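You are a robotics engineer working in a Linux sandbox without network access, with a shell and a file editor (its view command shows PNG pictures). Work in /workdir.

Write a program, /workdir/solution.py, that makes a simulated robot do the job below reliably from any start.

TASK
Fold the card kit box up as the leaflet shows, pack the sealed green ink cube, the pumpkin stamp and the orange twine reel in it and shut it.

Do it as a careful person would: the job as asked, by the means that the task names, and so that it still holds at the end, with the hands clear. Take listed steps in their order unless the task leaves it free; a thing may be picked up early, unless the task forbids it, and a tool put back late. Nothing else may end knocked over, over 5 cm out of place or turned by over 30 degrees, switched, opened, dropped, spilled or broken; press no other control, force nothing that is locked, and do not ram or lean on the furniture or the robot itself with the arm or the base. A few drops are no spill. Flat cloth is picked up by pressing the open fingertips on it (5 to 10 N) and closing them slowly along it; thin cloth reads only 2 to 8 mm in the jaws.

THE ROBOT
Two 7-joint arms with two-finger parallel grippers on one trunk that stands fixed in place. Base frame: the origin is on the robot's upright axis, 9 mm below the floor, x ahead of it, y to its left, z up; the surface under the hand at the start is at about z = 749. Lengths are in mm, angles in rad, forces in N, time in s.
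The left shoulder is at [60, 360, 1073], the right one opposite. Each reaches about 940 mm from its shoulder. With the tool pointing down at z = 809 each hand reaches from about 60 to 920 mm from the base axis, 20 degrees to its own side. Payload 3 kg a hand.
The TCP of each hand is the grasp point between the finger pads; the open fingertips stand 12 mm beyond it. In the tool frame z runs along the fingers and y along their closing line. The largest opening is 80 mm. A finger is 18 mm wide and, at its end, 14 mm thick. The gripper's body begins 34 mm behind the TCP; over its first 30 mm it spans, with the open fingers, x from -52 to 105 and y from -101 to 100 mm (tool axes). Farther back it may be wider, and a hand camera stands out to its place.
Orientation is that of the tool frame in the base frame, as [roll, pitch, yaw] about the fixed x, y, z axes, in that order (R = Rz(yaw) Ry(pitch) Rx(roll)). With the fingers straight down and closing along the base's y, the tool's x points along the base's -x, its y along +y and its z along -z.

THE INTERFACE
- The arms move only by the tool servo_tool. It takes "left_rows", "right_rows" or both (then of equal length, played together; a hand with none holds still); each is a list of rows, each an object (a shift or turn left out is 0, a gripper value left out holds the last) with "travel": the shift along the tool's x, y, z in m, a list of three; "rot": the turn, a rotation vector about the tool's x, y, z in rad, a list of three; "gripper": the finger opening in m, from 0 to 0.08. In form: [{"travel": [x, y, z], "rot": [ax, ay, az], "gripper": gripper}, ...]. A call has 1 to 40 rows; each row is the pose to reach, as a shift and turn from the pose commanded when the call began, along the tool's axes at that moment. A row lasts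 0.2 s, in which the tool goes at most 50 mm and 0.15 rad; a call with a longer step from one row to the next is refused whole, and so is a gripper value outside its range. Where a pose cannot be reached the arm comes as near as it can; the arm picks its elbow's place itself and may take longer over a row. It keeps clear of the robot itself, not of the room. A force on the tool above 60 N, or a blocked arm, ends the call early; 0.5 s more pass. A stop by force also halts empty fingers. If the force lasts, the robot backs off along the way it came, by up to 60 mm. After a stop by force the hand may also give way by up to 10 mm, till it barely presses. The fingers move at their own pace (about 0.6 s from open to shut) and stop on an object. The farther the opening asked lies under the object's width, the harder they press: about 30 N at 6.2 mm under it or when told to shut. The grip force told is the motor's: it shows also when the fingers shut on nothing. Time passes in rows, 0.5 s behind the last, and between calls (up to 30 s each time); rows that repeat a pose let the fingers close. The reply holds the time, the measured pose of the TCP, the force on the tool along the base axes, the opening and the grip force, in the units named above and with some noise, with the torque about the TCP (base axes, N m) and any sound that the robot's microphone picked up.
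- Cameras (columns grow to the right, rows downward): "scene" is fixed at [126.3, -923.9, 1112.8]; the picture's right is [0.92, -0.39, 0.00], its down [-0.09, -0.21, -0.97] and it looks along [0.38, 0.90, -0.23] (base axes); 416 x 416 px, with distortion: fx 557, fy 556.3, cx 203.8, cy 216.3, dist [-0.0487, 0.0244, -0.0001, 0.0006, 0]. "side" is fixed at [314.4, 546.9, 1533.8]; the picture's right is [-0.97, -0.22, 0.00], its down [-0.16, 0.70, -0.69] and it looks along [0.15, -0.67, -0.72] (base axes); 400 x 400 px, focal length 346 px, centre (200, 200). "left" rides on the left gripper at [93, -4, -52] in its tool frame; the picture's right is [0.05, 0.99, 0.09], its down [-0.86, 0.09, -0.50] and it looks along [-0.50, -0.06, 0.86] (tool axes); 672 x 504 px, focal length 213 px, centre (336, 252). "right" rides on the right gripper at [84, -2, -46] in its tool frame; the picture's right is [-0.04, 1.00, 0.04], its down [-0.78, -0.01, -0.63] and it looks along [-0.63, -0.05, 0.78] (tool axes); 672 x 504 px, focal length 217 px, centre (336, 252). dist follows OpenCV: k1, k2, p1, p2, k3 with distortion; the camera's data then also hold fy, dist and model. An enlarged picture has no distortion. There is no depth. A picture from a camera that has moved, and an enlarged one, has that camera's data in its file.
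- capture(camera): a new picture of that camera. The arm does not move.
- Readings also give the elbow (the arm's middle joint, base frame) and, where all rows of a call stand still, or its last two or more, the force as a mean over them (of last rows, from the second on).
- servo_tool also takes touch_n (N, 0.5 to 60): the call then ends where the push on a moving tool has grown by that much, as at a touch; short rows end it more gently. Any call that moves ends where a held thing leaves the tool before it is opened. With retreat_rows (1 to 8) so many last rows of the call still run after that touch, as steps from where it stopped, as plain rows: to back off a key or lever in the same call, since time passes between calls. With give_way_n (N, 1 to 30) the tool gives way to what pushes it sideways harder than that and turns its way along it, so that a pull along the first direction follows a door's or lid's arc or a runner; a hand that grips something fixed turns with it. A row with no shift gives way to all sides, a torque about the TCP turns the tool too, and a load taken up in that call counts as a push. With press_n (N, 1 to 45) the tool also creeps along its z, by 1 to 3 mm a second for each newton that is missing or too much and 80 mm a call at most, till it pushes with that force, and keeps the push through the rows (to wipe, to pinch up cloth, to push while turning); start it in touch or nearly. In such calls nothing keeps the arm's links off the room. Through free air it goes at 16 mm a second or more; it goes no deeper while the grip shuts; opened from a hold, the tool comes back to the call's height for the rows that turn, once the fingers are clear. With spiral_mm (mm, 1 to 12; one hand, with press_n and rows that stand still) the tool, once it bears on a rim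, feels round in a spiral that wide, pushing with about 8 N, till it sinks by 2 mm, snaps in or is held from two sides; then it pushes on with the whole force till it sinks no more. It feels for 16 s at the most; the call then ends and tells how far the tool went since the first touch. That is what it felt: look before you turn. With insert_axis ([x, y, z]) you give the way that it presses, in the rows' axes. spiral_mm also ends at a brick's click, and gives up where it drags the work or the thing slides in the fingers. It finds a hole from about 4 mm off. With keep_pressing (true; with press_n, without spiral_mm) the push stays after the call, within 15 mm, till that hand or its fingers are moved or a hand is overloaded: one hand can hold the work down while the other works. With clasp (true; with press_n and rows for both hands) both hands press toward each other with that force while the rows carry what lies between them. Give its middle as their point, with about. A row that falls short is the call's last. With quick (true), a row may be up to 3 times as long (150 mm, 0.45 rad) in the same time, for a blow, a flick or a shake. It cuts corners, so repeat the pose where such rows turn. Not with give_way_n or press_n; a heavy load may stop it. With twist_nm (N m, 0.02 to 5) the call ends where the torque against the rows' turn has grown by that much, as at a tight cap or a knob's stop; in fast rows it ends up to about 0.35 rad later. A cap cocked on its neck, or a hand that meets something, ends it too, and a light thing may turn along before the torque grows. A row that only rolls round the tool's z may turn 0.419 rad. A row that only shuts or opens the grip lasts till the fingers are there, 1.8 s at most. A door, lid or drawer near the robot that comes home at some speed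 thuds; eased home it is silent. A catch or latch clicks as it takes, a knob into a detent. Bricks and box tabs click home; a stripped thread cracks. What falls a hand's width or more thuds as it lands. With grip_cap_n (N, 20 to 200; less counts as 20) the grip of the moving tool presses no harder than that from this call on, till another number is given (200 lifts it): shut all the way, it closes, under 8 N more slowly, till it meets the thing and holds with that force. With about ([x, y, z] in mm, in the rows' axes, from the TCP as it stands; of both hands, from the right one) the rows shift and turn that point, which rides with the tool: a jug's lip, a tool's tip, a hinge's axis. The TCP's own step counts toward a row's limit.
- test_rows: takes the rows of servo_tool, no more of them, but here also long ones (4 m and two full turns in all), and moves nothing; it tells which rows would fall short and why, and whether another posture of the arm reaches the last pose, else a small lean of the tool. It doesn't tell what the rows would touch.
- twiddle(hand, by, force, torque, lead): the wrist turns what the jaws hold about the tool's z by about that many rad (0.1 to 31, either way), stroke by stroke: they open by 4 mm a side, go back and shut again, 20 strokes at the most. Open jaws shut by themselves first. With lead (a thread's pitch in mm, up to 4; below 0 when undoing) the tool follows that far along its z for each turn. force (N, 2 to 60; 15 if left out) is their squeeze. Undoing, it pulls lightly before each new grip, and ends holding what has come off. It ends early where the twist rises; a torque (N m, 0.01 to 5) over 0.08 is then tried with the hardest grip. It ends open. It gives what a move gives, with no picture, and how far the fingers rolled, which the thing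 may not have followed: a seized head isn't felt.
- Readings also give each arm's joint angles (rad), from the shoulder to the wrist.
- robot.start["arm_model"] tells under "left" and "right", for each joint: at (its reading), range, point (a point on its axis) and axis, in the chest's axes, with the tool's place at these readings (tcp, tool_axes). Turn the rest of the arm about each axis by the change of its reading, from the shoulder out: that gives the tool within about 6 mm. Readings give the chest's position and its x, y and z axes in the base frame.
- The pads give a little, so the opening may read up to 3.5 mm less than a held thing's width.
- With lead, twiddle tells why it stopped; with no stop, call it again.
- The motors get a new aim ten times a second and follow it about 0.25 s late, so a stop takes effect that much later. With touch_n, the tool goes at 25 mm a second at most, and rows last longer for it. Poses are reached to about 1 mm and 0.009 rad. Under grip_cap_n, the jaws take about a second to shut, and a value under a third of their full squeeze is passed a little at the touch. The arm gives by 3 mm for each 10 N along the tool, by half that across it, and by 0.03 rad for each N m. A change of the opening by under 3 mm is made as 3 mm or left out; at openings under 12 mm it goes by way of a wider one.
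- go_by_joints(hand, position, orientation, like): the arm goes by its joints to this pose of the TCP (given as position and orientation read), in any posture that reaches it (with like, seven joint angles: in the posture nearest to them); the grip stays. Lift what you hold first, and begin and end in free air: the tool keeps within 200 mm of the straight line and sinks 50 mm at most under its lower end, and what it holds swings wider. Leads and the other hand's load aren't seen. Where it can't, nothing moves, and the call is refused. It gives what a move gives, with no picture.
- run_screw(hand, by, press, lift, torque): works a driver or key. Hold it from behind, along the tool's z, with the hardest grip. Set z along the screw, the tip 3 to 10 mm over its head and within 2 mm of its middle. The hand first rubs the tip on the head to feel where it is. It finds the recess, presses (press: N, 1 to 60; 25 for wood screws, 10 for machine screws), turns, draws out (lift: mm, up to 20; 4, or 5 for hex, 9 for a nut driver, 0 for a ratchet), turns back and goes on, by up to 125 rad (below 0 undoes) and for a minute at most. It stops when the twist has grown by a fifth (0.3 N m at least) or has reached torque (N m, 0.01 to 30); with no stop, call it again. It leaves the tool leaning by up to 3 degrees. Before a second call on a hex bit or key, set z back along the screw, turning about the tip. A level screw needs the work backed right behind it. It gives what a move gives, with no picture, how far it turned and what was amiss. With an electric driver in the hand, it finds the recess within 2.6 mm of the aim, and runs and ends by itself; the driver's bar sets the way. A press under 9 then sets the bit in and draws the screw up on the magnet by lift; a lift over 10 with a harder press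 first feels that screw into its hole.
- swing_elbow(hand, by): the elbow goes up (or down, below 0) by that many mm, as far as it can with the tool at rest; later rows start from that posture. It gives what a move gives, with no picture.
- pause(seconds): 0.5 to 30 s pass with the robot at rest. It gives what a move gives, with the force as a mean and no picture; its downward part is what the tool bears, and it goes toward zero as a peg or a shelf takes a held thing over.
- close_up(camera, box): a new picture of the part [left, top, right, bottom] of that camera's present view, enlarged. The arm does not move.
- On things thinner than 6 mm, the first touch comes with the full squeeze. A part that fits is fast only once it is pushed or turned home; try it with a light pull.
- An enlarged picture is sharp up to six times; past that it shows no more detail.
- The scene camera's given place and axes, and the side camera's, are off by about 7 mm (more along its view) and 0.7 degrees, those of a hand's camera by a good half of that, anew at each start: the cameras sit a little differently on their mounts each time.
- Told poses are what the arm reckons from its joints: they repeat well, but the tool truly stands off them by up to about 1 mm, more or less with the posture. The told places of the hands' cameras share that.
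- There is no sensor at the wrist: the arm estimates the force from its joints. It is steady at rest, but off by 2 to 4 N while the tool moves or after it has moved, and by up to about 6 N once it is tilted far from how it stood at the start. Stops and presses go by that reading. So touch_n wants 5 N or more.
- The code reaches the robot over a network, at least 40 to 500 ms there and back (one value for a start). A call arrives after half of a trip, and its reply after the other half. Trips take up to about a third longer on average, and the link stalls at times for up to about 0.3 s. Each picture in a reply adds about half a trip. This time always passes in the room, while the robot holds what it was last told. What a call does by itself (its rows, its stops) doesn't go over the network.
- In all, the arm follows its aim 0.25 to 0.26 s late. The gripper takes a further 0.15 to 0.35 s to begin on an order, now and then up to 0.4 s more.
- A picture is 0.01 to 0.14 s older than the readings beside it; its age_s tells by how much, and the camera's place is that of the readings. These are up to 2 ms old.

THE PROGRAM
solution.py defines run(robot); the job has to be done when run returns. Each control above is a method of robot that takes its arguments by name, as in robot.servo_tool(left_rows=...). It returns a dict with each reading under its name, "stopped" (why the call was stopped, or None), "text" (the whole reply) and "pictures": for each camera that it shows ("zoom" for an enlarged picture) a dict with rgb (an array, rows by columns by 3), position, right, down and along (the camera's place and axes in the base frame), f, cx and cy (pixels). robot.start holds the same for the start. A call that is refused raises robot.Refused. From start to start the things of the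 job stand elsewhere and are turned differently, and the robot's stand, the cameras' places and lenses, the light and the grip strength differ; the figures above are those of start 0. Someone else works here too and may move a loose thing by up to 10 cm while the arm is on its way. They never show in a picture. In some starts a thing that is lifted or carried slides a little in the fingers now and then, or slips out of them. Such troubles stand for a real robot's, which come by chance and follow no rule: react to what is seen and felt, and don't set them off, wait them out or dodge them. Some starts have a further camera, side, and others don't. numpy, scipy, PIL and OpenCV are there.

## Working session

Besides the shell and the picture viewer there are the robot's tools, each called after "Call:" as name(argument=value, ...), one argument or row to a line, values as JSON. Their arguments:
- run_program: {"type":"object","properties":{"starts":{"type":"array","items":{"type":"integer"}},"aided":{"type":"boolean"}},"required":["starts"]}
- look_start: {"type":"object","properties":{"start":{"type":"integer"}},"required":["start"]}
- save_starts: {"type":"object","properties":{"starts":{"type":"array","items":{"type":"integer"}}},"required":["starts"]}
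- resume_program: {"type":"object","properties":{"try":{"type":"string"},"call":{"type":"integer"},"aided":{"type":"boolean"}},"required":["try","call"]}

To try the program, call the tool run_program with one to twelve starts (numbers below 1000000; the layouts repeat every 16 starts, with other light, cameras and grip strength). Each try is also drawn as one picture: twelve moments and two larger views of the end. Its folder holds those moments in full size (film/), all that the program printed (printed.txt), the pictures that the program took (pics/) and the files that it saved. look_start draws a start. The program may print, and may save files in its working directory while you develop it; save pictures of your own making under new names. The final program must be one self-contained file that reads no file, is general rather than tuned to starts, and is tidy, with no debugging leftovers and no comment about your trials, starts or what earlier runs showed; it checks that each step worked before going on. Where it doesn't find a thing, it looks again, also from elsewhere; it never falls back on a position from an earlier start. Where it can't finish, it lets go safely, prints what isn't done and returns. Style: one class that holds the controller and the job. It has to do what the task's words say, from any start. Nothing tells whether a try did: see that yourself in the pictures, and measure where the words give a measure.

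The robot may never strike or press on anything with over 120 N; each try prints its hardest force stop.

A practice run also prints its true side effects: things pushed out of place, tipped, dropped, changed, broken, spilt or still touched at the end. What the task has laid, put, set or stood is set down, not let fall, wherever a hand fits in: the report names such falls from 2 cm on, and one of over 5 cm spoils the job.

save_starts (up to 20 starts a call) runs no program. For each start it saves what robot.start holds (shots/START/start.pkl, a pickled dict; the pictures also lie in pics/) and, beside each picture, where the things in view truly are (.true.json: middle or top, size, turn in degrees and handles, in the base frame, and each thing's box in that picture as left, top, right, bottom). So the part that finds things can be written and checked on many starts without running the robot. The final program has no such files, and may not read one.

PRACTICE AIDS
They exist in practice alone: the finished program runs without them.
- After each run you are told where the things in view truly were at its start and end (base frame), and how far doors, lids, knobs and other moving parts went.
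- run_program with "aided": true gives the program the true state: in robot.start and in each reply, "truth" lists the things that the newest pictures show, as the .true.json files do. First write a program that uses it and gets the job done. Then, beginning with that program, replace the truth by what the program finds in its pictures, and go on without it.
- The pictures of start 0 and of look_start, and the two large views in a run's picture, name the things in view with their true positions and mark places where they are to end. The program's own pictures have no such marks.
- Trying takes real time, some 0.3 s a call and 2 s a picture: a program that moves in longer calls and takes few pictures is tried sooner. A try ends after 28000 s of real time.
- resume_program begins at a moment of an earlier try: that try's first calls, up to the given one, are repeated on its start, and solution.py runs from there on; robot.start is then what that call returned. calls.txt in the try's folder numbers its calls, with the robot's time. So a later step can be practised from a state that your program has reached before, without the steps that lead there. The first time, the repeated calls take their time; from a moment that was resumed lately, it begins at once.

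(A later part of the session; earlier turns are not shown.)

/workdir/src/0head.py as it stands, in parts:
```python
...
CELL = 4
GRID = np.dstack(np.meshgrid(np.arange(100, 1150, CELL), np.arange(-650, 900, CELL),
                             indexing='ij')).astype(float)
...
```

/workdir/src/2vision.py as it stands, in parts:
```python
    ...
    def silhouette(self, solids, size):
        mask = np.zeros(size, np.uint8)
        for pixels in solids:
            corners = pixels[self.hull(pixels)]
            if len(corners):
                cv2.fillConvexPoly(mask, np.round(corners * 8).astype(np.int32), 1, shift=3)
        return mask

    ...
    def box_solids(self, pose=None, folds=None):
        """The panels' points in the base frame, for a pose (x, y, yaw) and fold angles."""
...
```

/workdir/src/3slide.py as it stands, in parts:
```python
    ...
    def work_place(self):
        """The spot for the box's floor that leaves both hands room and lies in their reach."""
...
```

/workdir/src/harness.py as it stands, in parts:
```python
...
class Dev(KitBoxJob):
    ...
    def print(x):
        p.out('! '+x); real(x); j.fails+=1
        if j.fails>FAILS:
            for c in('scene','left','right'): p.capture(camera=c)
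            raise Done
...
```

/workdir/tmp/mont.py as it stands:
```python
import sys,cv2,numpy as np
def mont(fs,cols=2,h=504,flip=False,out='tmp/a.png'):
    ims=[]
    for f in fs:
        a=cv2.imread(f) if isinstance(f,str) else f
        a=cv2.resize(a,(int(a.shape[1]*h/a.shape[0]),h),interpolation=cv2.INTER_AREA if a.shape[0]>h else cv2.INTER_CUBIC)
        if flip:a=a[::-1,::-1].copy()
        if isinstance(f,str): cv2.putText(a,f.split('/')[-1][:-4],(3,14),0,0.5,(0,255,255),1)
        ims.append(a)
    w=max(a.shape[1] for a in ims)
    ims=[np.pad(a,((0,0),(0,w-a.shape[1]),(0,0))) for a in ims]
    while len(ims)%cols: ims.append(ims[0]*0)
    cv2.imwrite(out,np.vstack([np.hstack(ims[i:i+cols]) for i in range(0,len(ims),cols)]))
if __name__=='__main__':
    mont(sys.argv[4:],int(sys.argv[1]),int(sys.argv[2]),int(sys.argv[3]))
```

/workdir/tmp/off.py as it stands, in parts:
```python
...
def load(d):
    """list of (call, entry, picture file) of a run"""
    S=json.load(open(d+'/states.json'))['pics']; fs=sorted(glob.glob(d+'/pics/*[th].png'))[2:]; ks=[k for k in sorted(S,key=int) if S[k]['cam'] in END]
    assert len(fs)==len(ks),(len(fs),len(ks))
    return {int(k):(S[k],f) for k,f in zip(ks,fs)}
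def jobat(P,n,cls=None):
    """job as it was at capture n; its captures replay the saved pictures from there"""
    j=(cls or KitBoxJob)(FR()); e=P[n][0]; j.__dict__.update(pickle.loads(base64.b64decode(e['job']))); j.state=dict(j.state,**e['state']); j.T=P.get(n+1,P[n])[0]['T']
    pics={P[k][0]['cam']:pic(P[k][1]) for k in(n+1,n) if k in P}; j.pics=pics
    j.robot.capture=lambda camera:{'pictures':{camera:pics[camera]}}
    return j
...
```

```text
truly, at the end (base frame, mm): card kit box middle [470.0, 336.0, 747.0], turned 0.0 degrees; sealed green ink cube middle [571.0, -87.0, 759.0], turned -88.0 degrees; card kit box inside top [470.0, 338.0, 748.0], turned 0.0 degrees; pumpkin stamp middle [568.0, 7.0, 761.0], turned 43.0 degrees; orange twine reel middle [512.0, 78.0, 761.0], turned 34.0 degrees; card kit box lid flap middle [469.0, 583.0, 747.0], turned to 0.0 degrees (shut 90.0, open 0.0); card kit box lid middle [469.0, 506.0, 747.0], turned to 0.0 degrees (shut 90.0, open 0.0); card kit box right lid wing middle [557.0, 509.0, 747.0], turned to -0.0 degrees (shut 90.0, open 0.0); card kit box left lid wing middle [382.0, 508.0, 747.0], turned to -0.0 degrees (shut 90.0, open 0.0); card kit box front wall middle [470.0, 249.0, 747.0], turned to 0.0 degrees (shut 90.0, open 0.0); card kit box back wall middle [470.0, 424.0, 747.0], turned to -0.0 degrees (shut 90.0, open 0.0); card kit box left side middle [373.0, 336.0, 747.0], turned to -0.0 degrees (shut 90.0, open 0.0); card kit box right side middle [567.0, 337.0, 747.0], turned to -0.0 degrees (shut 90.0, open 0.0); card kit box wall top middle [470.0, 225.0, 747.0], turned to 0.0 degrees (shut 90.0, open 0.0); card kit box left front ear middle [373.0, 247.0, 747.0], turned to 0.0 degrees (shut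 90.0, open 0.0); card kit box inner wall middle [470.0, 202.0, 747.0], turned to -0.0 degrees (shut 90.0, open 0.0)
truly, parts that move: card kit box right back ear turns from 90 (shut) to 0 (open) degrees: 0 at the start, 0 to 0 on the way, 0 at the end; card kit box right lid wing turns from 90 (shut) to 0 (open) degrees: 0 at the start, 0 to 0 on the way, -0 at the end; card kit box back wall turns from 90 (shut) to 0 (open) degrees: -0 at the start, -0 to -0 on the way, -0 at the end; card kit box lid turns from 90 (shut) to 0 (open) degrees: -0 at the start, -0 to -0 on the way, 0 at the end; card kit box right side turns from 90 (shut) to 0 (open) degrees: 0 at the start, 0 to 0 on the way, -0 at the end; card kit box lid flap turns from 90 (shut) to 0 (open) degrees: 0 at the start, 0 to 0 on the way, 0 at the end; card kit box left lid wing turns from 90 (shut) to 0 (open) degrees: 0 at the start, 0 to 0 on the way, -0 at the end; card kit box left back ear turns from 90 (shut) to 0 (open) degrees: 0 at the start, 0 to 0 on the way, 0 at the end
lay_out: a pose was out of reach
lay_out: it found no way there; nothing moved
lay_out: it found no way there; nothing moved
lay_out: it found no way there; nothing moved
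lay_out: it found no way there; nothing moved
Not done: laying the blank out, folding the near side up, folding the far side up, folding the back ears in, folding the front ears in, locking the front wall, squaring the back ears, folding the back wall, folding the wings and the flap, raising the lid, packing the ink cube, packing the stamp, packing the twine reel, shutting the box.

start 108: the program ran to its end; ended at 784 s after 473 calls; force stops 0; side effects: none; picture: runs/081_start108/film.png
truly, at the start (base frame, mm): card kit box middle [564.0, 126.0, 745.0], turned -39.0 degrees; sealed green ink cube middle [609.0, -121.0, 758.0], turned 119.0 degrees; card kit box inside top [565.0, 127.0, 747.0], turned -39.0 degrees; pumpkin stamp middle [561.0, -209.0, 760.0], turned 137.0 degrees; orange twine reel middle [514.0, -264.0, 760.0], turned -36.0 degrees; kit goods tray middle [567.0, -196.0, 749.0], turned -24.0 degrees; card kit box back wall middle [619.0, 194.0, 745.0], turned to -0.0 degrees (shut 90.0, open 0.0); card kit box right back ear middle [694.0, 133.0, 745.0], turned to 0.0 degrees (shut 90.0, open 0.0); card kit box lid middle [670.0, 258.0, 745.0], turned to -0.0 degrees (shut 90.0, open 0.0); card kit box right side middle [640.0, 65.0, 745.0], turned to 0.0 degrees (shut 90.0, open 0.0); card kit box right lid wing middle [740.0, 206.0, 745.0], turned to 0.0 degrees (shut 90.0, open 0.0); card kit box right front ear middle [585.0, -4.0, 745.0], turned to -0.0 degrees (shut 90.0, open 0.0); card kit box left back ear middle [542.0, 254.0, 745.0], turned to 0.0 degrees (shut 90.0, open 0.0); card kit box left side middle [488.0, 186.0, 745.0], turned to 0.0 degrees (shut 90.0, open 0.0); card kit box left lid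 wing middle [603.0, 314.0, 745.0], turned to 0.0 degrees (shut 90.0, open 0.0); card kit box front wall middle [510.0, 57.0, 745.0], turned to -0.0 degrees (shut 90.0, open 0.0)
truly, at the end (base frame, mm): card kit box middle [526.0, 144.0, 745.0], turned -8.0 degrees; sealed green ink cube middle [530.0, 170.0, 757.0], turned 83.0 degrees; card kit box inside top [526.0, 146.0, 747.0], turned -8.0 degrees; pumpkin stamp middle [485.0, 138.0, 759.0], turned 171.0 degrees; orange twine reel middle [564.0, 131.0, 759.0], turned -129.0 degrees; card kit box wall top middle [516.0, 81.0, 787.0], turned to 79.9 degrees (shut 90.0, open 0.0); card kit box lid flap middle [518.0, 90.0, 773.0], turned to 91.6 degrees (shut 90.0, open 0.0); card kit box inner wall middle [517.0, 85.0, 767.0], turned to 98.9 degrees (shut 90.0, open 0.0); card kit box front wall middle [516.0, 78.0, 766.0], turned to 89.4 degrees (shut 90.0, open 0.0); card kit box lid middle [527.0, 150.0, 787.0], turned to 90.5 degrees (shut 90.0, open 0.0); card kit box left front ear middle [466.0, 89.0, 766.0], turned to 89.5 degrees (shut 90.0, open 0.0); card kit box right front ear middle [567.0, 74.0, 766.0], turned to 89.5 degrees (shut 90.0, open 0.0); card kit box left lid wing middle [454.0, 158.0, 772.0], turned to 86.9 degrees (shut 90.0, open 0.0); card kit box left side middle [450.0, 155.0, 766.0], turned to 88.7 degrees (shut 90.0, open 0.0); card kit box right side middle [602.0, 133.0, 766.0], turned to 88.7 degrees (shut 90.0, open 0.0); card kit box back wall middle [535.0, 211.0, 766.0], turned to 88.2 degrees (shut 90.0, open 0.0)
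truly, parts that move: card kit box back wall turns from 90 (shut) to 0 (open) degrees: -0 at the start, -0.3 to 91.1 on the way, 88.2 at the end; card kit box right back ear turns from 90 (shut) to 0 (open) degrees: 0 at the start, 0 to 162.6 on the way, 90.8 at the end; card kit box lid turns from 90 (shut) to 0 (open) degrees: -0 at the start, -0 to 90.5 on the way, 90.5 at the end; card kit box right side turns from 90 (shut) to 0 (open) degrees: 0 at the start, 0 to 114.5 on the way, 88.7 at the end; card kit box right lid wing turns from 90 (shut) to 0 (open) degrees: 0 at the start, 0 to 92.1 on the way, 86.9 at the end; card kit box right front ear turns from 90 (shut) to 0 (open) degrees: -0 at the start, -0 to 112.3 on the way, 89.5 at the end; card kit box left back ear turns from 90 (shut) to 0 (open) degrees: 0 at the start, 0 to 161.2 on the way, 90.8 at the end; card kit box left side turns from 90 (shut) to 0 (open) degrees: 0 at the start, 0 to 116.9 on the way, 88.7 at the end
fold_side: the near side stands at 0 degrees
The box is folded, packed and shut.

start 109: the program ran to its end; ended at 722 s after 402 calls; force stops 0; side effects: orange twine reel was let fall 4 cm into its place; picture: runs/081_start109/film.png
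truly, at the start (base frame, mm): card kit box middle [575.0, 30.0, 737.0], turned -63.0 degrees; sealed green ink cube middle [702.0, -214.0, 750.0], turned -37.0 degrees; card kit box inside top [577.0, 31.0, 739.0], turned -63.0 degrees; pumpkin stamp middle [661.0, -258.0, 752.0], turned -4.0 degrees; orange twine reel middle [586.0, -296.0, 752.0], turned -136.0 degrees; card kit box left front ear middle [452.0, 76.0, 737.0], turned to -0.0 degrees (shut 90.0, open 0.0); card kit box left side middle [531.0, 117.0, 737.0], turned to 0.0 degrees (shut 90.0, open 0.0); card kit box front wall middle [498.0, -10.0, 737.0], turned to -0.0 degrees (shut 90.0, open 0.0); card kit box wall top middle [476.0, -21.0, 737.0], turned to -0.0 degrees (shut 90.0, open 0.0); card kit box inner wall middle [456.0, -31.0, 737.0], turned to 0.0 degrees (shut 90.0, open 0.0); card kit box left back ear middle [608.0, 156.0, 737.0], turned to 0.0 degrees (shut 90.0, open 0.0); card kit box right front ear middle [541.0, -96.0, 737.0], turned to -0.0 degrees (shut 90.0, open 0.0); card kit box back wall middle [653.0, 71.0, 737.0], turned to -0.0 degrees (shut 90.0, open 0.0); card kit box right side middle [620.0, -56.0, 737.0], turned to 0.0 degrees (shut 90.0, open 0.0); kit goods tray middle [658.0, -267.0, 741.0], turned -54.0 degrees; card kit box right back ear middle [697.0, -16.0, 737.0], turned to 0.0 degrees (shut 90.0, open 0.0)
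truly, at the end (base frame, mm): card kit box middle [523.0, 134.0, 737.0], turned -7.0 degrees; sealed green ink cube middle [527.0, 161.0, 749.0], turned -6.0 degrees; card kit box inside top [523.0, 135.0, 739.0], turned -7.0 degrees; pumpkin stamp middle [483.0, 126.0, 751.0], turned -7.0 degrees; orange twine reel middle [529.0, 51.0, 753.0], turned 174.0 degrees; card kit box wall top middle [515.0, 71.0, 779.0], turned to 79.5 degrees (shut 90.0, open 0.0); card kit box lid flap middle [516.0, 78.0, 763.0], turned to 92.4 degrees (shut 90.0, open 0.0); card kit box inner wall middle [515.0, 74.0, 759.0], turned to 99.3 degrees (shut 90.0, open 0.0); card kit box front wall middle [515.0, 67.0, 758.0], turned to 89.4 degrees (shut 90.0, open 0.0); card kit box lid middle [523.0, 138.0, 779.0], turned to 88.7 degrees (shut 90.0, open 0.0); card kit box left front ear middle [464.0, 77.0, 758.0], turned to 89.5 degrees (shut 90.0, open 0.0); card kit box right front ear middle [566.0, 65.0, 758.0], turned to 89.5 degrees (shut 90.0, open 0.0); card kit box left lid wing middle [451.0, 144.0, 764.0], turned to 87.0 degrees (shut 90.0, open 0.0); card kit box right lid wing middle [595.0, 127.0, 764.0], turned to 87.0 degrees (shut 90.0, open 0.0); card kit box left side middle [446.0, 143.0, 758.0], turned to 88.8 degrees (shut 90.0, open 0.0); card kit box right side middle [599.0, 124.0, 758.0], turned to 88.8 degrees (shut 90.0, open 0.0)
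truly, parts that move: card kit box left front ear turns from 90 (shut) to 0 (open) degrees: -0 at the start, -0 to 112.5 on the way, 89.5 at the end; card kit box left side turns from 90 (shut) to 0 (open) degrees: 0 at the start, 0 to 115.6 on the way, 88.8 at the end; card kit box front wall turns from 90 (shut) to 0 (open) degrees: -0 at the start, -0 to 90.6 on the way, 89.4 at the end; card kit box wall top turns from 90 (shut) to 0 (open) degrees: -0 at the start, -1.8 to 98 on the way, 79.5 at the end; card kit box inner wall turns from 90 (shut) to 0 (open) degrees: 0 at the start, -9.3 to 108.2 on the way, 99.3 at the end; card kit box left back ear turns from 90 (shut) to 0 (open) degrees: 0 at the start, 0 to 164.2 on the way, 90 at the end; card kit box right front ear turns from 90 (shut) to 0 (open) degrees: -0 at the start, -0 to 112.6 on the way, 89.5 at the end; card kit box back wall turns from 90 (shut) to 0 (open) degrees: -0 at the start, -0.2 to 90.9 on the way, 90.6 at the end
The box is folded, packed and shut.

start 110: the program ran to its end; ended at 656 s after 416 calls; force stops 0; side effects: none; picture: runs/081_start110/film.png
truly, at the start (base frame, mm): card kit box middle [498.0, 215.0, 743.0], turned -70.0 degrees; sealed green ink cube middle [488.0, -161.0, 756.0], turned -31.0 degrees; card kit box inside top [499.0, 216.0, 744.0], turned -70.0 degrees; pumpkin stamp middle [438.0, -97.0, 758.0], turned -159.0 degrees; orange twine reel middle [410.0, -28.0, 759.0], turned -68.0 degrees; card kit box left back ear middle [545.0, 336.0, 743.0], turned to 0.0 degrees (shut 90.0, open 0.0); card kit box back wall middle [580.0, 245.0, 743.0], turned to -0.0 degrees (shut 90.0, open 0.0); card kit box left lid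 wing middle [629.0, 356.0, 743.0], turned to 0.0 degrees (shut 90.0, open 0.0); card kit box left side middle [464.0, 306.0, 743.0], turned to 0.0 degrees (shut 90.0, open 0.0); card kit box lid middle [657.0, 274.0, 743.0], turned to -0.0 degrees (shut 90.0, open 0.0); card kit box right back ear middle [613.0, 154.0, 743.0], turned to 0.0 degrees (shut 90.0, open 0.0); card kit box lid flap middle [729.0, 301.0, 743.0], turned to 0.0 degrees (shut 90.0, open 0.0); card kit box right lid wing middle [689.0, 193.0, 743.0], turned to 0.0 degrees (shut 90.0, open 0.0); card kit box left front ear middle [381.0, 275.0, 743.0], turned to -0.0 degrees (shut 90.0, open 0.0); card kit box right side middle [532.0, 124.0, 743.0], turned to 0.0 degrees (shut 90.0, open 0.0); card kit box front wall middle [416.0, 185.0, 743.0], turned to -0.0 degrees (shut 90.0, open 0.0)
truly, at the end (base frame, mm): card kit box middle [522.0, 136.0, 743.0], turned -8.0 degrees; sealed green ink cube middle [527.0, 164.0, 755.0], turned -8.0 degrees; card kit box inside top [522.0, 137.0, 744.0], turned -8.0 degrees; pumpkin stamp middle [481.0, 130.0, 756.0], turned 173.0 degrees; orange twine reel middle [561.0, 123.0, 758.0], turned -134.0 degrees; card kit box wall top middle [514.0, 73.0, 784.0], turned to 80.3 degrees (shut 90.0, open 0.0); card kit box lid flap middle [515.0, 80.0, 769.0], turned to 91.6 degrees (shut 90.0, open 0.0); card kit box inner wall middle [514.0, 77.0, 765.0], turned to 98.6 degrees (shut 90.0, open 0.0); card kit box front wall middle [513.0, 70.0, 763.0], turned to 89.4 degrees (shut 90.0, open 0.0); card kit box lid middle [523.0, 140.0, 785.0], turned to 88.6 degrees (shut 90.0, open 0.0); card kit box right front ear middle [564.0, 66.0, 764.0], turned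 to 89.5 degrees (shut 90.0, open 0.0); card kit box left front ear middle [463.0, 80.0, 764.0], turned to 89.5 degrees (shut 90.0, open 0.0); card kit box right lid wing middle [595.0, 128.0, 770.0], turned to 87.0 degrees (shut 90.0, open 0.0); card kit box left lid wing middle [450.0, 147.0, 770.0], turned to 87.0 degrees (shut 90.0, open 0.0); card kit box right side middle [598.0, 125.0, 763.0], turned to 88.8 degrees (shut 90.0, open 0.0); card kit box left side middle [446.0, 146.0, 763.0], turned to 88.8 degrees (shut 90.0, open 0.0)
truly, parts that move: card kit box left back ear turns from 90 (shut) to 0 (open) degrees: 0 at the start, 0 to 161.4 on the way, 90 at the end; card kit box back wall turns from 90 (shut) to 0 (open) degrees: -0 at the start, -0.3 to 90.7 on the way, 90.6 at the end; card kit box left lid wing turns from 90 (shut) to 0 (open) degrees: 0 at the start, 0 to 90.1 on the way, 87 at the end; card kit box left side turns from 90 (shut) to 0 (open) degrees: 0 at the start, 0 to 116.1 on the way, 88.8 at the end; card kit box lid turns from 90 (shut) to 0 (open) degrees: -0 at the start, -2.4 to 88.6 on the way, 88.6 at the end; card kit box right back ear turns from 90 (shut) to 0 (open) degrees: 0 at the start, 0 to 162.6 on the way, 90 at the end; card kit box lid flap turns from 90 (shut) to 0 (open) degrees: 0 at the start, -0.3 to 170.6 on the way, 91.6 at the end; card kit box right lid wing turns from 90 (shut) to 0 (open) degrees: 0 at the start, 0 to 91.2 on the way, 87 at the end
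The box is folded, packed and shut.

start 111: the program ran to its end; ended at 961 s after 476 calls; force stops 0; side effects: none; picture: runs/081_start111/film.png
truly, at the start (base frame, mm): card kit box middle [494.0, 188.0, 747.0], turned -109.0 degrees; sealed green ink cube middle [606.0, -89.0, 760.0], turned -26.0 degrees; card kit box inside top [496.0, 188.0, 749.0], turned -109.0 degrees; pumpkin stamp middle [545.0, -109.0, 762.0], turned 109.0 degrees; orange twine reel middle [487.0, -180.0, 763.0], turned 60.0 degrees; kit goods tray middle [559.0, -119.0, 752.0], turned -51.0 degrees; card kit box left side middle [526.0, 280.0, 747.0], turned to 0.0 degrees (shut 90.0, open 0.0); card kit box left back ear middle [607.0, 252.0, 747.0], turned to 0.0 degrees (shut 90.0, open 0.0); card kit box left front ear middle [441.0, 309.0, 747.0], turned to -0.0 degrees (shut 90.0, open 0.0); card kit box back wall middle [576.0, 160.0, 747.0], turned to -0.0 degrees (shut 90.0, open 0.0); card kit box left lid wing middle [685.0, 215.0, 747.0], turned to 0.0 degrees (shut 90.0, open 0.0); card kit box front wall middle [411.0, 217.0, 747.0], turned to -0.0 degrees (shut 90.0, open 0.0); card kit box lid middle [654.0, 133.0, 747.0], turned to -0.0 degrees (shut 90.0, open 0.0); card kit box wall top middle [389.0, 224.0, 747.0], turned to -0.0 degrees (shut 90.0, open 0.0); card kit box right back ear middle [544.0, 69.0, 747.0], turned to 0.0 degrees (shut 90.0, open 0.0); card kit box right lid wing middle [628.0, 50.0, 747.0], turned to 0.0 degrees (shut 90.0, open 0.0)
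truly, at the end (base frame, mm): card kit box middle [525.0, 139.0, 747.0], turned -7.0 degrees; sealed green ink cube middle [528.0, 167.0, 759.0], turned 83.0 degrees; card kit box inside top [525.0, 140.0, 749.0], turned -7.0 degrees; pumpkin stamp middle [487.0, 134.0, 761.0], turned 172.0 degrees; orange twine reel middle [565.0, 127.0, 762.0], turned -8.0 degrees; card kit box wall top middle [518.0, 76.0, 789.0], turned to 79.6 degrees (shut 90.0, open 0.0); card kit box lid flap middle [518.0, 83.0, 773.0], turned to 92.7 degrees (shut 90.0, open 0.0); card kit box inner wall middle [518.0, 79.0, 769.0], turned to 99.2 degrees (shut 90.0, open 0.0); card kit box front wall middle [517.0, 72.0, 768.0], turned to 89.4 degrees (shut 90.0, open 0.0); card kit box lid middle [526.0, 143.0, 789.0], turned to 88.8 degrees (shut 90.0, open 0.0); card kit box left front ear middle [467.0, 82.0, 768.0], turned to 89.5 degrees (shut 90.0, open 0.0); card kit box right front ear middle [568.0, 69.0, 768.0], turned to 89.5 degrees (shut 90.0, open 0.0); card kit box left lid wing middle [453.0, 149.0, 774.0], turned to 87.0 degrees (shut 90.0, open 0.0); card kit box right lid wing middle [598.0, 132.0, 774.0], turned to 87.0 degrees (shut 90.0, open 0.0); card kit box left side middle [449.0, 148.0, 768.0], turned to 88.8 degrees (shut 90.0, open 0.0); card kit box right side middle [602.0, 129.0, 768.0], turned to 88.8 degrees (shut 90.0, open 0.0)
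truly, parts that move: card kit box left side turns from 90 (shut) to 0 (open) degrees: 0 at the start, 0 to 116.9 on the way, 88.8 at the end; card kit box left back ear turns from 90 (shut) to 0 (open) degrees: 0 at the start, 0 to 162.5 on the way, 90.1 at the end; card kit box left front ear turns from 90 (shut) to 0 (open) degrees: -0 at the start, -0 to 115 on the way, 89.5 at the end; card kit box back wall turns from 90 (shut) to 0 (open) degrees: -0 at the start, -0.3 to 90.7 on the way, 90.6 at the end; card kit box left lid wing turns from 90 (shut) to 0 (open) degrees: 0 at the start, -0.1 to 91.5 on the way, 87 at the end; card kit box front wall turns from 90 (shut) to 0 (open) degrees: -0 at the start, -0 to 90.8 on the way, 89.4 at the end; card kit box lid turns from 90 (shut) to 0 (open) degrees: -0 at the start, -0 to 88.8 on the way, 88.8 at the end; card kit box wall top turns from 90 (shut) to 0 (open) degrees: -0 at the start, -0 to 97.8 on the way, 79.6 at the end
fold_side: the near side stands at -0 degrees
The box is folded, packed and shut.
```

```bash
cd /workdir && tmp/c 081 103 'slipped out' 8 1; tmp/s 081 103 'slipped out' 16 | tail -10; tmp/s 081 109 '^# 12' 19; tmp/c 081 101 'a finger met' 7 1; cat > tmp/t24.py <<'E'
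from off import *
ims=[]
for r,tags in (('103',('pick',)),('109',('locate',))):
    d='/workdir/runs/081_start'+r; P=load(d); S=json.load(open(d+'/states.json'))['steps']
    a,b=(S['10'][0],9999) if r=='103' else (S['12'][0],S['13'][0])
    ns=[n for n in P if a<n<=b and P[n][0]['cam']=='right' and P[n][0]['tag'].startswith(('pick','locate'))][:3]
    for n in ns: print(r,n,P[n][0]['tag']); ims.append(cv2.imread(P[n][1])[130:470,130:560])
mont(ims,3,300,out='/workdir/tmp/a.png')
E
cd tmp && python3 t24.py
```

```text
== 103
350 pick:1239 r[ 33.7 -252.4 24.9] F[-1 -1 0] g50.1 w-1.0 |
351 pick:1241 r[ 33.7 -252.5 25.] F[-1 -1 0] g33.3 w-1.0 |
352 pack:1277 r[ 33. -252.4 83.3] F[1 -2 -1] g33.3 w-0.9 |
353 hover:716 r[13.2 -78.3 83.3] F[1 -1 0] g0.0 w-1.0 |
! stopped in row 8 (right hand): the held thing left the tool; the commanded pose is now the measured one
354 hover:716 l[ 0.3 235.7 161.6] F[0 2 -2] g79.8 w-0.9 |
355 hover:716 r[-0.5 29.3 83.3] F[1 -1 1] g0.0 w-1.1 |
356 pack:1280 r[-0.6 30.5 70.] F[0 -2 1] g0.0 w-1.1 |
! pack: the ink cube slipped out of the fingers
365 hover r[-15 -289 176] F[1 0 1] g79 |
367 hover r[-15 -289 176] F[0 -3 -1] g79 |
~ ink cube [585 52 39 30 31 25]
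~ stamp [515 -134 61 32 41 27]
~ twine reel [436 -147 85 41 40 30]
369 hover r[52 -90 66] F[0 0 0] g79 |
371 pick r[55 -93 53] F[4 1 8] g49 |
372 pick r[55 -92 54] F[1 0 3] g48 |
! pack: a finger met something beside the ink cube
373 releas r[53 -93 61] F[0 -1 -1] g48 |
== 109
# 12 pack('twine reel',) call 341 t622 elbow541
342 hover r[135 -397 177] F[-1 0 1] g79 |
344 hover r[135 -397 176] F[-1 1 -1] g79 |
~ twine reel [585 -297 -1 36 36 29]
346 hover r[ 65 -424 67] F[-1 1 1] g79 |
348 pick r[ 66 -422 50] F[0 1 0] g55 |
349 pick r[ 66 -423 25] F[0 0 0] g55 |
350 pick r[ 66 -423 25] F[1 1 0] g35 |
351 pack r[ 65 -423 88] F[0 2 -1] g35 |
352 hover r[40 -3 87] F[0 1 1] g35 |
353 pack r[40 -3 71] F[0 1 -2] g35 |
~ locate q0.92 at[522 127 735] 0 Rbe=90 Lbe=89 bw=42 lid=19 Rw=43 Lw=46 fl=80
356 pack r[40 -3 49] F[1 2 -1] g34 |
357 pack r[40 -3 24] F[0 0 -1] g34 |
358 pack r[40 -3 24] F[0 1 -1] g48 |
359 pack r[40 -19 83] F[0 1 -1] g48 |
360 stand l[ 0 234 162] F[1 0 -1] g79 r[-0 -75 132] F[-1 2 -1] g79 |
~ locate q0.93 at[522 128 735] -0 Rbe=90 Lbe=89 bw=45 lid=19 Rw=43 Lw=46 fl=79
# 13 shut() call 362 t655 elbow541
363 hold r[-0 -76 84] F[0 1 2] g70 |
== 101
343 hover:716 r[ 4.9 -226.3 177.] F[0 0 -1] g79.9 w-0.9 |
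345 hover:716 r[ 5.1 -227.4 177.7] F[-1 2 -2] g79.9 w-0.6 |
~ stamp [539.3 -84.5 41.7 42.7 30.2 27.1]
~ twine reel [580.8 -125.4 -1.8 36.9 36.4 30.7]
347 hover:716 r[ 16.2 -210.1 66.6] F[-2 0 -2] g79.9 w-1.0 |
349 pick:1238 r[ 15.2 -209.9 49.9] F[0 -1 -2] g59.9 w-1.0 |
350 pick:1239 r[ 14.9 -209.7 25.] F[-2 -1 -3] g50.0 w-1.1 |
! pack: a finger met something beside the stamp
103 348 pick:1231
103 363 locate:561
103 370 pick:1231
109 347 pick:1231
109 355 locate:561
109 362 locate:561
```

View /workdir/tmp/a.png

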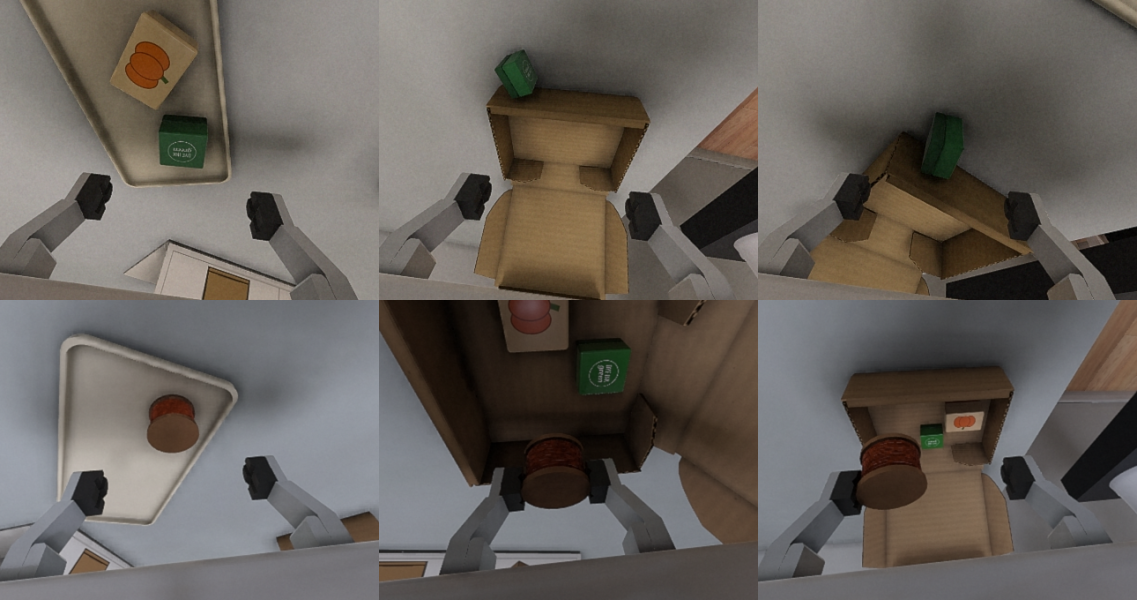

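```bash
cd /workdir && W=175 tmp/c 081 104 'out of reach, app|passed its' 3 3; W=175 tmp/c 081 107 'out of reach, app|refused' 3 2;  grep -E '^~ (plan|locate)|^!' runs/081_start105/log.txt | head -40 | awk 'NR<9||NR>30' | cut -c1-120; W=120 tmp/c 081 99 '^! shut' 5 2;  python3 - <<'E'
import json
for s in '104','107':
    P=json.load(open(f'/workdir/runs/081_start{s}/states.json'))['pics']
    for k in sorted(P,key=int)[-4:]: print(s,k,P[k]['tag'],P[k]['state']['left_joint angles'],P[k]['state']['right_joint angles'])
E
```

```text
== 104
46 push_blank:771 l[-41.9 199.8 14.5] F[-1 2 1] g29.4 w-1.8 |
47 push_blank:774 l[-48. 201.1 56.9] F[-1 1 2] g29.4 w-2.0 |
48 hover:716 l[-51.5 104.4 115.9] F[-2 1 -1] g80.0 w-2.8 |
! left hand out of reach, approached as far as the arm can: row 4 (row 4: joint 5, 6 at its end (1 is at the shoulder); short by 21.0 mm and 0.0 rad)
--
87 hover:716 l[-132.3 35.7 62.2] F[-1 0 1] g80.0 w-0.5 |
88 push_blank:763 l[-132.4 34.7 19.9] F[-2 0 0] g80.0 w-0.8 |
89 feel:318 l[-132.5 35.5 12.4] F[-2 -2 0] g80.0 w-0.8 |
! stopped in row 7 (left hand):  at 63 N 
! lay_out: stopped in row 7 (left hand):  at 63 N 
== 107
142 hover:716 l[ 1.1 234.5 161.3] F[1 -1 1] g79.6 w0.2 |
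144 hover:716 r[-1.1 -1.7 183.1] F[0 0 -2] g80.0 w-0.0 |
146 hover:716 r[-1.1 -2. 182.5] F[1 1 -2] g80.0 w-0.0 |
! right hand out of reach, approached as far as the arm can: row 1 (row 1: the arm is stretched; short by 3.0 mm and 0.122 rad)
--
147 release:312 r[-1.1 -1.7 189.7] F[1 1 -2] g80.0 w-0.0 |
148 release:312 l[ 1.3 234.9 169.2] F[0 0 0] g79.6 w0.1 |
149 let_go:1397 l[ 1.4 234.4 170.] F[0 -1 -1] g79.6 w0.0 r[-1.1 -2.2 191.5] F[0 -1 -3] g80.0 w-0.0 |
! refused travel:281 it found no way there; nothing moved
~ locate q1.00 at[621.5 130.5 734.1] -90.1
~ plan (542+130j) [(-118, 0, 68, 46), (117, 35, 0, 46), (-117, -42, 112, 57), (117, 35, 0, 300), (-117, -42, 112, 181), 
~ locate q0.99 at[625.4 88.3 734.1] -82.5
~ plan (542+130j) [(117, 35, 0, 46), (-118, 0, 68, 26), (117, 35, 0, 288), (-117, -42, 112, 253), (0, 263.5, 35, 136), (
~ locate q0.98 at[619.9 133. 734.1] -82.6
~ plan (542+130j) [(-117, -42, 112, 13), (-118, 0, 68, 13), (117, 35, 0, 276), (-117, -42, 112, 231), (0, 263.5, 35, 162
~ locate q1.00 at[622.8 123.1 734.1] -80.0
~ plan (542+130j) [(-118, 0, 68, 13), (117, 35, 0, 13), (-118, 0, 68, 13), (117, 35, 0, 288), (-117, -42, 112, 190), (0,
~ locate q1.00 at[633.3 113.3 734.1] -15.6
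~ plan (542+130j) [(117, 35, 0, 69), (105.3, 181, 134, 76)]
~ locate q0.99 at[567. 132.9 734.1] -16.0
! lay_out: the blank did not come to its work place
~ locate q1.00 at[567.4 132.3 734.] -15.9
~ plan (542+142j) [(105.3, 181, 134, 76), (0, -157.5, 0, 6)]
~ locate q0.99 at[541.8 133.8 734.] 0.2
~ locate q1.00 at[541.2 134.1 734.] -0.2
~ locate q1.00 at[542.9 134.5 734.] 0.5 Ls=63
~ locate q1.00 at[540.1 135.1 734.] 1.4 Rs=64 Ls=63
== 99
392 lower_lid:1344 l[113.5 -15.3 54.1] F[-1 1 2] g0.0 w-0.4 |
393 lower_lid:1345 l[114. 84.2 93.8] F[0 -1 0] g0.0 w-0.3 r[-110.8 -130. 107.4] F[0 0 0] g18.9 w-0.9 |
394 stand_by:325 l[-0.1 236.4 161.2] F[1 0 0] g80.1 w-0.1 r[-0.2 -76.2 132.2] F[0 -2 2] g80.1 w-1.0 |
395 travel:281 l[-0.2 235.4 161.9] F[-1 0 0] g80.1 w-0.9 |
~ locate q0.96 at[524.8 121.3 731.6] -9.6 Rbe=90 Lbe=90 bw=86 lid=54 Rw=90 Lw=88 fl=89
! shut: the lid sprang open again
--
400 let_go:1397 l[-33.7 232.2 170.4] F[3 1 -2] g80.1 w-0.9 r[ 2.8 -76.9 141.1] F[0 -3 1] g80.1 w-1.0 |
401 stand_by:325 l[ 0.2 235.2 161.8] F[2 1 -3] g80.1 w-0.9 r[-0.9 -75.6 131.6] F[1 -1 1] g80.1 w-1.0 |
~ locate q0.98 at[525. 121.1 731.6] -9.7 Rbe=90 Lbe=90 bw=87 lid=53 Rw=91 Lw=88 fl=89
404 carry_box:1011 r[ 0.4 -59.5 41.1] F[0 4 17] g39.6 w-1.3 |
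405 carry_box:1012 r[ 1. -60.4 40.7] F[0 1 16] g0.0 w-1.3 |
! shut: the front wall is not between the fingers
104 62 survey:733 [1.555, -0.77, -1.806, 2.45, -1.119, 0.855, -0.983] [-0.269, -0.63, 0.302, 2.77, 0.208, 0.988, -1.709]
104 67 locate:561 [1.499, -0.756, -1.733, 2.457, -1.059, 0.883, -1.016] [-0.269, -0.63, 0.302, 2.77, 0.208, 0.988, -1.709]
104 77 locate:561 [1.028, -0.504, -1.185, 2.84, -0.794, 0.672, 0.826] [-0.267, -0.63, 0.3, 2.77, 0.206, 0.986, -1.709]
104 86 locate:561 [0.347, -0.108, 0.028, 2.737, -0.007, 0.518, -1.157] [-0.265, -0.63, 0.3, 2.77, 0.206, 0.986, -1.707]
107 139 lay_out:800 [0.67, -0.026, -0.742, 2.693, -0.024, 0.468, -0.049] [0.469, -0.668, -0.435, 2.751, -0.307, 1.038, -1.29]
107 141 lay_out:800 [0.944, -0.298, -1.058, 2.658, -0.417, 0.679, -2.559] [0.469, -0.668, -0.435, 2.749, -0.307, 1.038, -1.29]
107 143 lay_out:800 [0.812, 0.094, -1.271, 2.52, 0.164, 0.599, -2.168] [0.469, -0.668, -0.435, 2.749, -0.307, 1.038, -1.29]
107 145 lay_out:800 [0.81, 0.096, -1.267, 2.52, 0.166, 0.599, -2.169] [1.033, 1.18, 0.009, 0.555, -0.005, 1.398, 1.035]
```

```bash
cd /workdir && grep -A14 -E '^87 ' runs/081_start104/log.txt | tail -11 | cut -c1-175; grep -E '^~ (plan|locate)' runs/081_start104/log.txt | cut -c1-130; echo; grep -E '^~ (plan|locate)' runs/081_start107/log.txt | cut -c1-110 | awk 'NR<7||NR>22'; grep -E '^~ (plan|locate)' runs/077_start27/log.txt | head -2 | cut -c1-130;  grep -E '^~ (plan)' runs/081_start105/log.txt | cut -c18-42 | tr '\n' ' '; cat tmp/t22.py
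```

```text
! lay_out: stopped in row 7 (left hand): the force on the tool passed its limit at 63 N (the readings are from after the stop); the commanded pose is now the measured one
90 release:312 r[-50.4 -515.7 299.8] F[1 1 0] g80.0 w0.2 |
91 release:312 l[-132.4 35.1 20.5] F[-2 0 0] g80.0 w-0.8 |
92 let_go:1397 l[-132.5 35.3 67.7] F[0 0 1] g80.0 w-0.5 r[-50.6 -515.5 301.3] F[1 1 0] g80.0 w0.2 |
! left hand out of reach, approached as far as the arm can: row 4 (row 4: joint 4 at its end (1 is at the shoulder); short by 12.0 mm and 0.0 rad)
! lay_out: a pose was out of reach
93 release:312 r[-50.1 -515.8 308.7] F[0 1 -2] g80.0 w0.2 |
94 release:312 l[-132.4 34.9 67.7] F[0 -1 1] g80.0 w-0.5 |
! left hand out of reach, approached as far as the arm can: row 2 (row 2: joint 4 at its end (1 is at the shoulder); short by 8.0 mm and 0.0 rad)
! lay_out: a pose was out of reach
95 release:312 r[-50.2 -515.7 316.4] F[1 0 -2] g80.0 w0.2 |
~ locate q1.00 at[488.6 222.4 732.7] 147.0
~ plan (500+170j) [(0, 263.5, -35, 96), (-105.3, 181, -134, 265), (117, -42, -112, 221), (-117, 35, 0, 104), (118, 0, -68, 63), (0
~ locate q1.00 at[552.3 286.7 732.7] 137.5
~ plan (500+170j) [(117, -42, -112, 21), (-105.3, 181, -134, 300), (117, -42, -112, 221), (0, 263.5, -35, 111), (-117, 35, 0, 35),
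~ locate q0.99 at[563.7 274.4 732.7] 133.7
~ plan (500+170j) [(-105.3, 181, -134, 300), (117, -42, -112, 221), (0, 263.5, -35, 89), (117, -42, -112, 63), (-117, 35, 0, 82), 
~ locate q0.99 at[547.1 383.5 732.7] 74.8
~ plan (500+170j) [(-105.3, 181, -134, 69), (117, -42, -112, 181), (0, 263.5, -35, 153), (-105.3, 181, -134, 46)]
~ locate q0.99 at[550.7 411. 732.5] 60.9
~ plan (500+170j) [(117, -42, -112, 221), (0, 263.5, -35, 144), (-117, 35, 0, 69)]
~ locate q1.00 at[418.8 312.4 732.5] 16.8
~ plan (500+170j) [(0, 263.5, -35, 153), (-117, 35, 0, 69)]
~ locate q1.00 at[427.7 167.4 732.5] 2.5
~ plan (500+170j) [(-117, 35, 0, 69), (-105.3, 181, -134, 10)]

~ locate q0.80 at[459.5 303.8 745.8] 37.3
~ plan (470+316j) [(-117, 35, 0, 104), (117, -42, -112, 104), (-117, 35, 0, 17), (117, -42, -112, 40), (-105.3
~ locate q0.99 at[543. 365.6 745.8] 37.1
~ plan (470+316j) [(117, -42, -112, 104), (-117, 35, 0, 17), (117, -42, -112, 40), (-105.3, 181, -134, 40)]
~ locate q1.00 at[468.3 338.8 745.8] 17.1
~ plan (470+316j) [(-105.3, 181, -134, 63), (118, 0, -68, 21)]
~ locate q1.00 at[469.6 337. 745.8] 0.2
~ plan (470+316j) [(-105.3, 181, -134, 3)]
~ locate q1.00 at[470.9 336.4 745.8] -0.4
~ plan (470+316j) [(105.3, 181, 134, 3)]
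~ locate q1.00 at[470. 336. 745.8] 0.0
~ plan (470+316j) [(-105.3, 181, -134, 3)]
~ locate q1.00 at[470.8 336.3 745.8] -0.4
~ plan (470+316j) [(105.3, 181, 134, 3)]
~ locate q0.99 at[470.1 335.6 745.8] 0.1
~ locate q0.79 err[0.7 0.1 0.4]
~ plan (470+316j) [(-117, 35, 0, 104), (118, 0, -50, 35), (117, -42, -112, 82), (-105.3, 181, -134, 46)]
 [(-118, 0, 68, 46), (117  [(117, 35, 0, 46), (-118  [(-117, -42, 112, 13), (  [(-118, 0, 68, 13), (117  [(-117, -42, 112, 30)]  [(-117, -42, 112, 3)]  [(117, 35, 0, 6)]  [(118, 0, -68, 21), (117  [(-117, -42, 112, 3)]  [(117, 35, 0, 3)]  [(-118, 0, 68, 3)]  [(-118, 0, 68, 3)]  [(117, 35, 0, 276), (-11  [(-117, -42, 112, 231),   [(0, 263.5, 35, 153), (1  [(117, 35, 0, 69), (105.  [(105.3, 181, 134, 76),  from off import *
import re,glob
from multiprocessing import Pool
R={}
for d in sorted(glob.glob('/workdir/runs/07[2-47]_*')):
    S=json.load(open(d+'/states.json'))['steps']
    if '1' in S and '0' in S:
        a=np.array(re.search(r'box\[([^]]*)\]',open(d+'/log.txt').read())[1].split(),float); R[int(d.split('start')[1])%16]=(S['1'][1],a)
def one(k):
    out=[]
    for seed in range(int(sys.argv[1])):
        g=np.random.default_rng(seed); j=mkjob(); j.__dict__.update(pickle.loads(base64.b64decode(R[k][0]))); j.origin[:2]=R[k][1][:2]; j.yaw=R[k][1][3]; goal=j.work_place()
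        for n in range(20):
            if j.misplacement(complex(*j.origin[:2]),np.radians(j.yaw),goal)<9: break
            try: p,L=j.plan_pushes(goal)[0]
            except RuntimeError: n=-1; break
            s,t=j.slid(p,L); j.origin+=rz(j.yaw)@(s.real,s.imag,0); j.origin[:2]+=g.normal(0,.03*L+1,2); j.yaw+=np.degrees(t)*g.normal(1,.08)+g.normal(0,.5)
        out.append(n)
    return f'{k}:{out}'
if __name__=='__main__':
    with Pool(2) as p: print(' '.join(p.map(one,[k for k in sorted(R) if not sys.argv[2:] or str(k) in sys.argv[2:]],1)))
```

```bash
cd /workdir/tmp && cat > t26.py <<'E'
from off import *
ims=[]
for r,n in (('081_start104',86),('081_start107',139),('077_start27',None),('081_start105',None)):
    P=load('/workdir/runs/'+r); n=n or [k for k in P if P[k][0]['tag'].startswith('locate')][0]; j=jobat(P,n)
    im=np.dstack([(j.clearance[k]<1)*200 for k in('tray','rim','tall')]).astype('u1')
    m=j.silhouette([(s[:,:2]-GRID[0,0])[:,::-1]/CELL for s in j.box_solids()],GRID.shape[:2]); im[m>0]|=np.uint8(100)
    ims.append(im[::-1,::-1][40:,20:330].copy()); print(r,j.tray,j.work_place())
mont(ims,4,200,out='/workdir/tmp/a.png')
E
python3 t26.py
```

```text
081_start104 [ 444. -106.  104.] (500+170j)
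081_start107 [560.  -2.  20.] (470+316j)
077_start27 [560.  -2.  20.] (470+316j)
081_start105 [ 668. -154.   76.] (542+130j)
```

View /workdir/tmp/a.png

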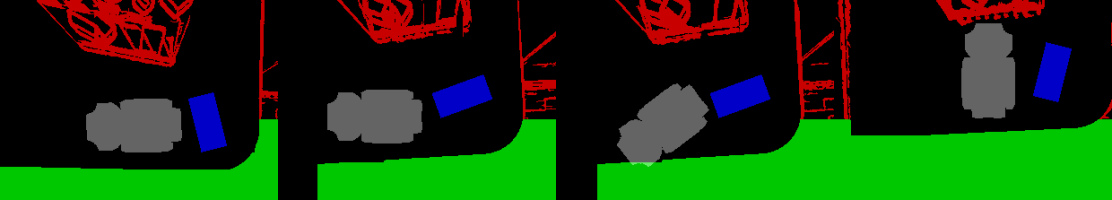

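```bash
cd /workdir
for d in runs/07[78]_* runs/081_*; do sed -n '/^# 13/,$p' $d/log.txt | grep -E '^~ locate|lid=' | grep '^~' | sed -E 's/.*(bw=[0-9/]+ lid=[0-9/]+).*/\1/; s/^~.*//' | tr '\n' ';'; echo -n " | "; done | sed 's/;;*/;/g'; echo; sed -n '/^405 /,$p' runs/081_start99/log.txt | tail -19 | sed -E 's/ w-?[0-9]\.[0-9]//g; s/([0-9])\.[0-9]?([] ])/\1\2/g' | cut -c1-110;  grep -B2 '^# 1 ' runs/077_start27/log.txt | cut -c1-100; grep -o 'box\[[^]]*\]' runs/077_start27/log.txt | sed -n '4,9p' | tr '\n' ' '
```

```text
; | ; | ; | ; | ; | ; | bw=88 lid=39;bw=89 lid=67;bw=87 lid=91; | bw=89 lid=36;bw=90 lid=66;bw=88 lid=90; |  | bw=89 lid=38;bw=90 lid=66;bw=88 lid=89; | bw=89 lid=38;bw=89 lid=70;bw=88 lid=90; | bw=89 lid=37;bw=90 lid=68;bw=90 lid=89; | bw=89 lid=36;bw=91 lid=64;bw=89 lid=89; | bw=90 lid=35;bw=90 lid=66;bw=89 lid=88; |  |  | bw=88 lid=39;bw=89 lid=67;bw=89 lid=89; |  | bw=89 lid=40;bw=89 lid=67;bw=87 lid=91; | bw=89 lid=38;bw=90 lid=67;bw=91 lid=90; | bw=90 lid=36;bw=90 lid=66;bw=89 lid=88; | bw=88 lid=40;bw=90 lid=67;bw=90 lid=89; | bw=87 lid=37;bw=86 lid=54;bw=87 lid=53;bw=90 lid=75;bw=90 lid=90; | 
410 stand_by:325 l[ 0 234 162] F[1 1 1] g80 r[ 0 -76 126] F[1 -2 1] g79 |
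~ locate q0.96 at[511 164 731] -6 Rbe=89 Lbe=90 bw=90 lid=75 Rw=91 Lw=91 fl=89
413 tuck_flap:1360 l[0 92 25] F[2 2 2] g80 r[-0 -93 37] F[0 -2 0] g69 |
414 tuck_flap:1361 l[-0 85 25] F[0 2 -2] g80 r[-0 -74 37] F[0 -2 1] g69 |
415 tuck_flap:1362 l[-0 85 25] F[0 7 -1] g80 r[-0 -72 37] F[1 -6 1] g69 |
416 tuck_flap:1364 r[-0 -64 62] F[2 -3 0] g69 |
417 tuck_flap:1365 r[-0 -64 57] F[-2 -5 16] g69 |
418 tuck_flap:1366 l[-1 29 80] F[-1 1 -1] g69 H16 |
419 tuck_flap:1368 l[-0 26 74] F[2 3 3] g69 H16 |
420 tuck_flap:1368 l[-0 24 72] F[2 2 10] g69 H16 |
421 tuck_flap:1368 l[-0 23 66] F[1 3 4] g69 H16 |
422 release:312 r[ 0 -65 64] F[0 -4 0] g69 |
423 release:314 r[ -1 -104 72] F[0 -2 1] g69 |
424 tuck_flap:1372 l[-1 21 58] F[1 1 8] g69 |
425 release:312 l[-2 21 66] F[0 1 1] g69 |
426 stand_by:325 l[ 0 234 162] F[2 0 0] g80 r[-0 -77 131] F[1 -1 2] g79 |
~ locate q0.98 at[510 169 731] -5 Rbe=89 Lbe=90 bw=90 lid=90 Rw=88 Lw=88 fl=90
! The box is folded, packed and shut.
# end t667 elbow576
56 travel:280 r[ 0.5 -76.2 131.5] F[0 1 -1] g80.1 w-0.9 |
~ locate q1.00 err[-0. 0.3 -0.2]
# 1 fold_side(-1,) call 58 t108 elbow567
```

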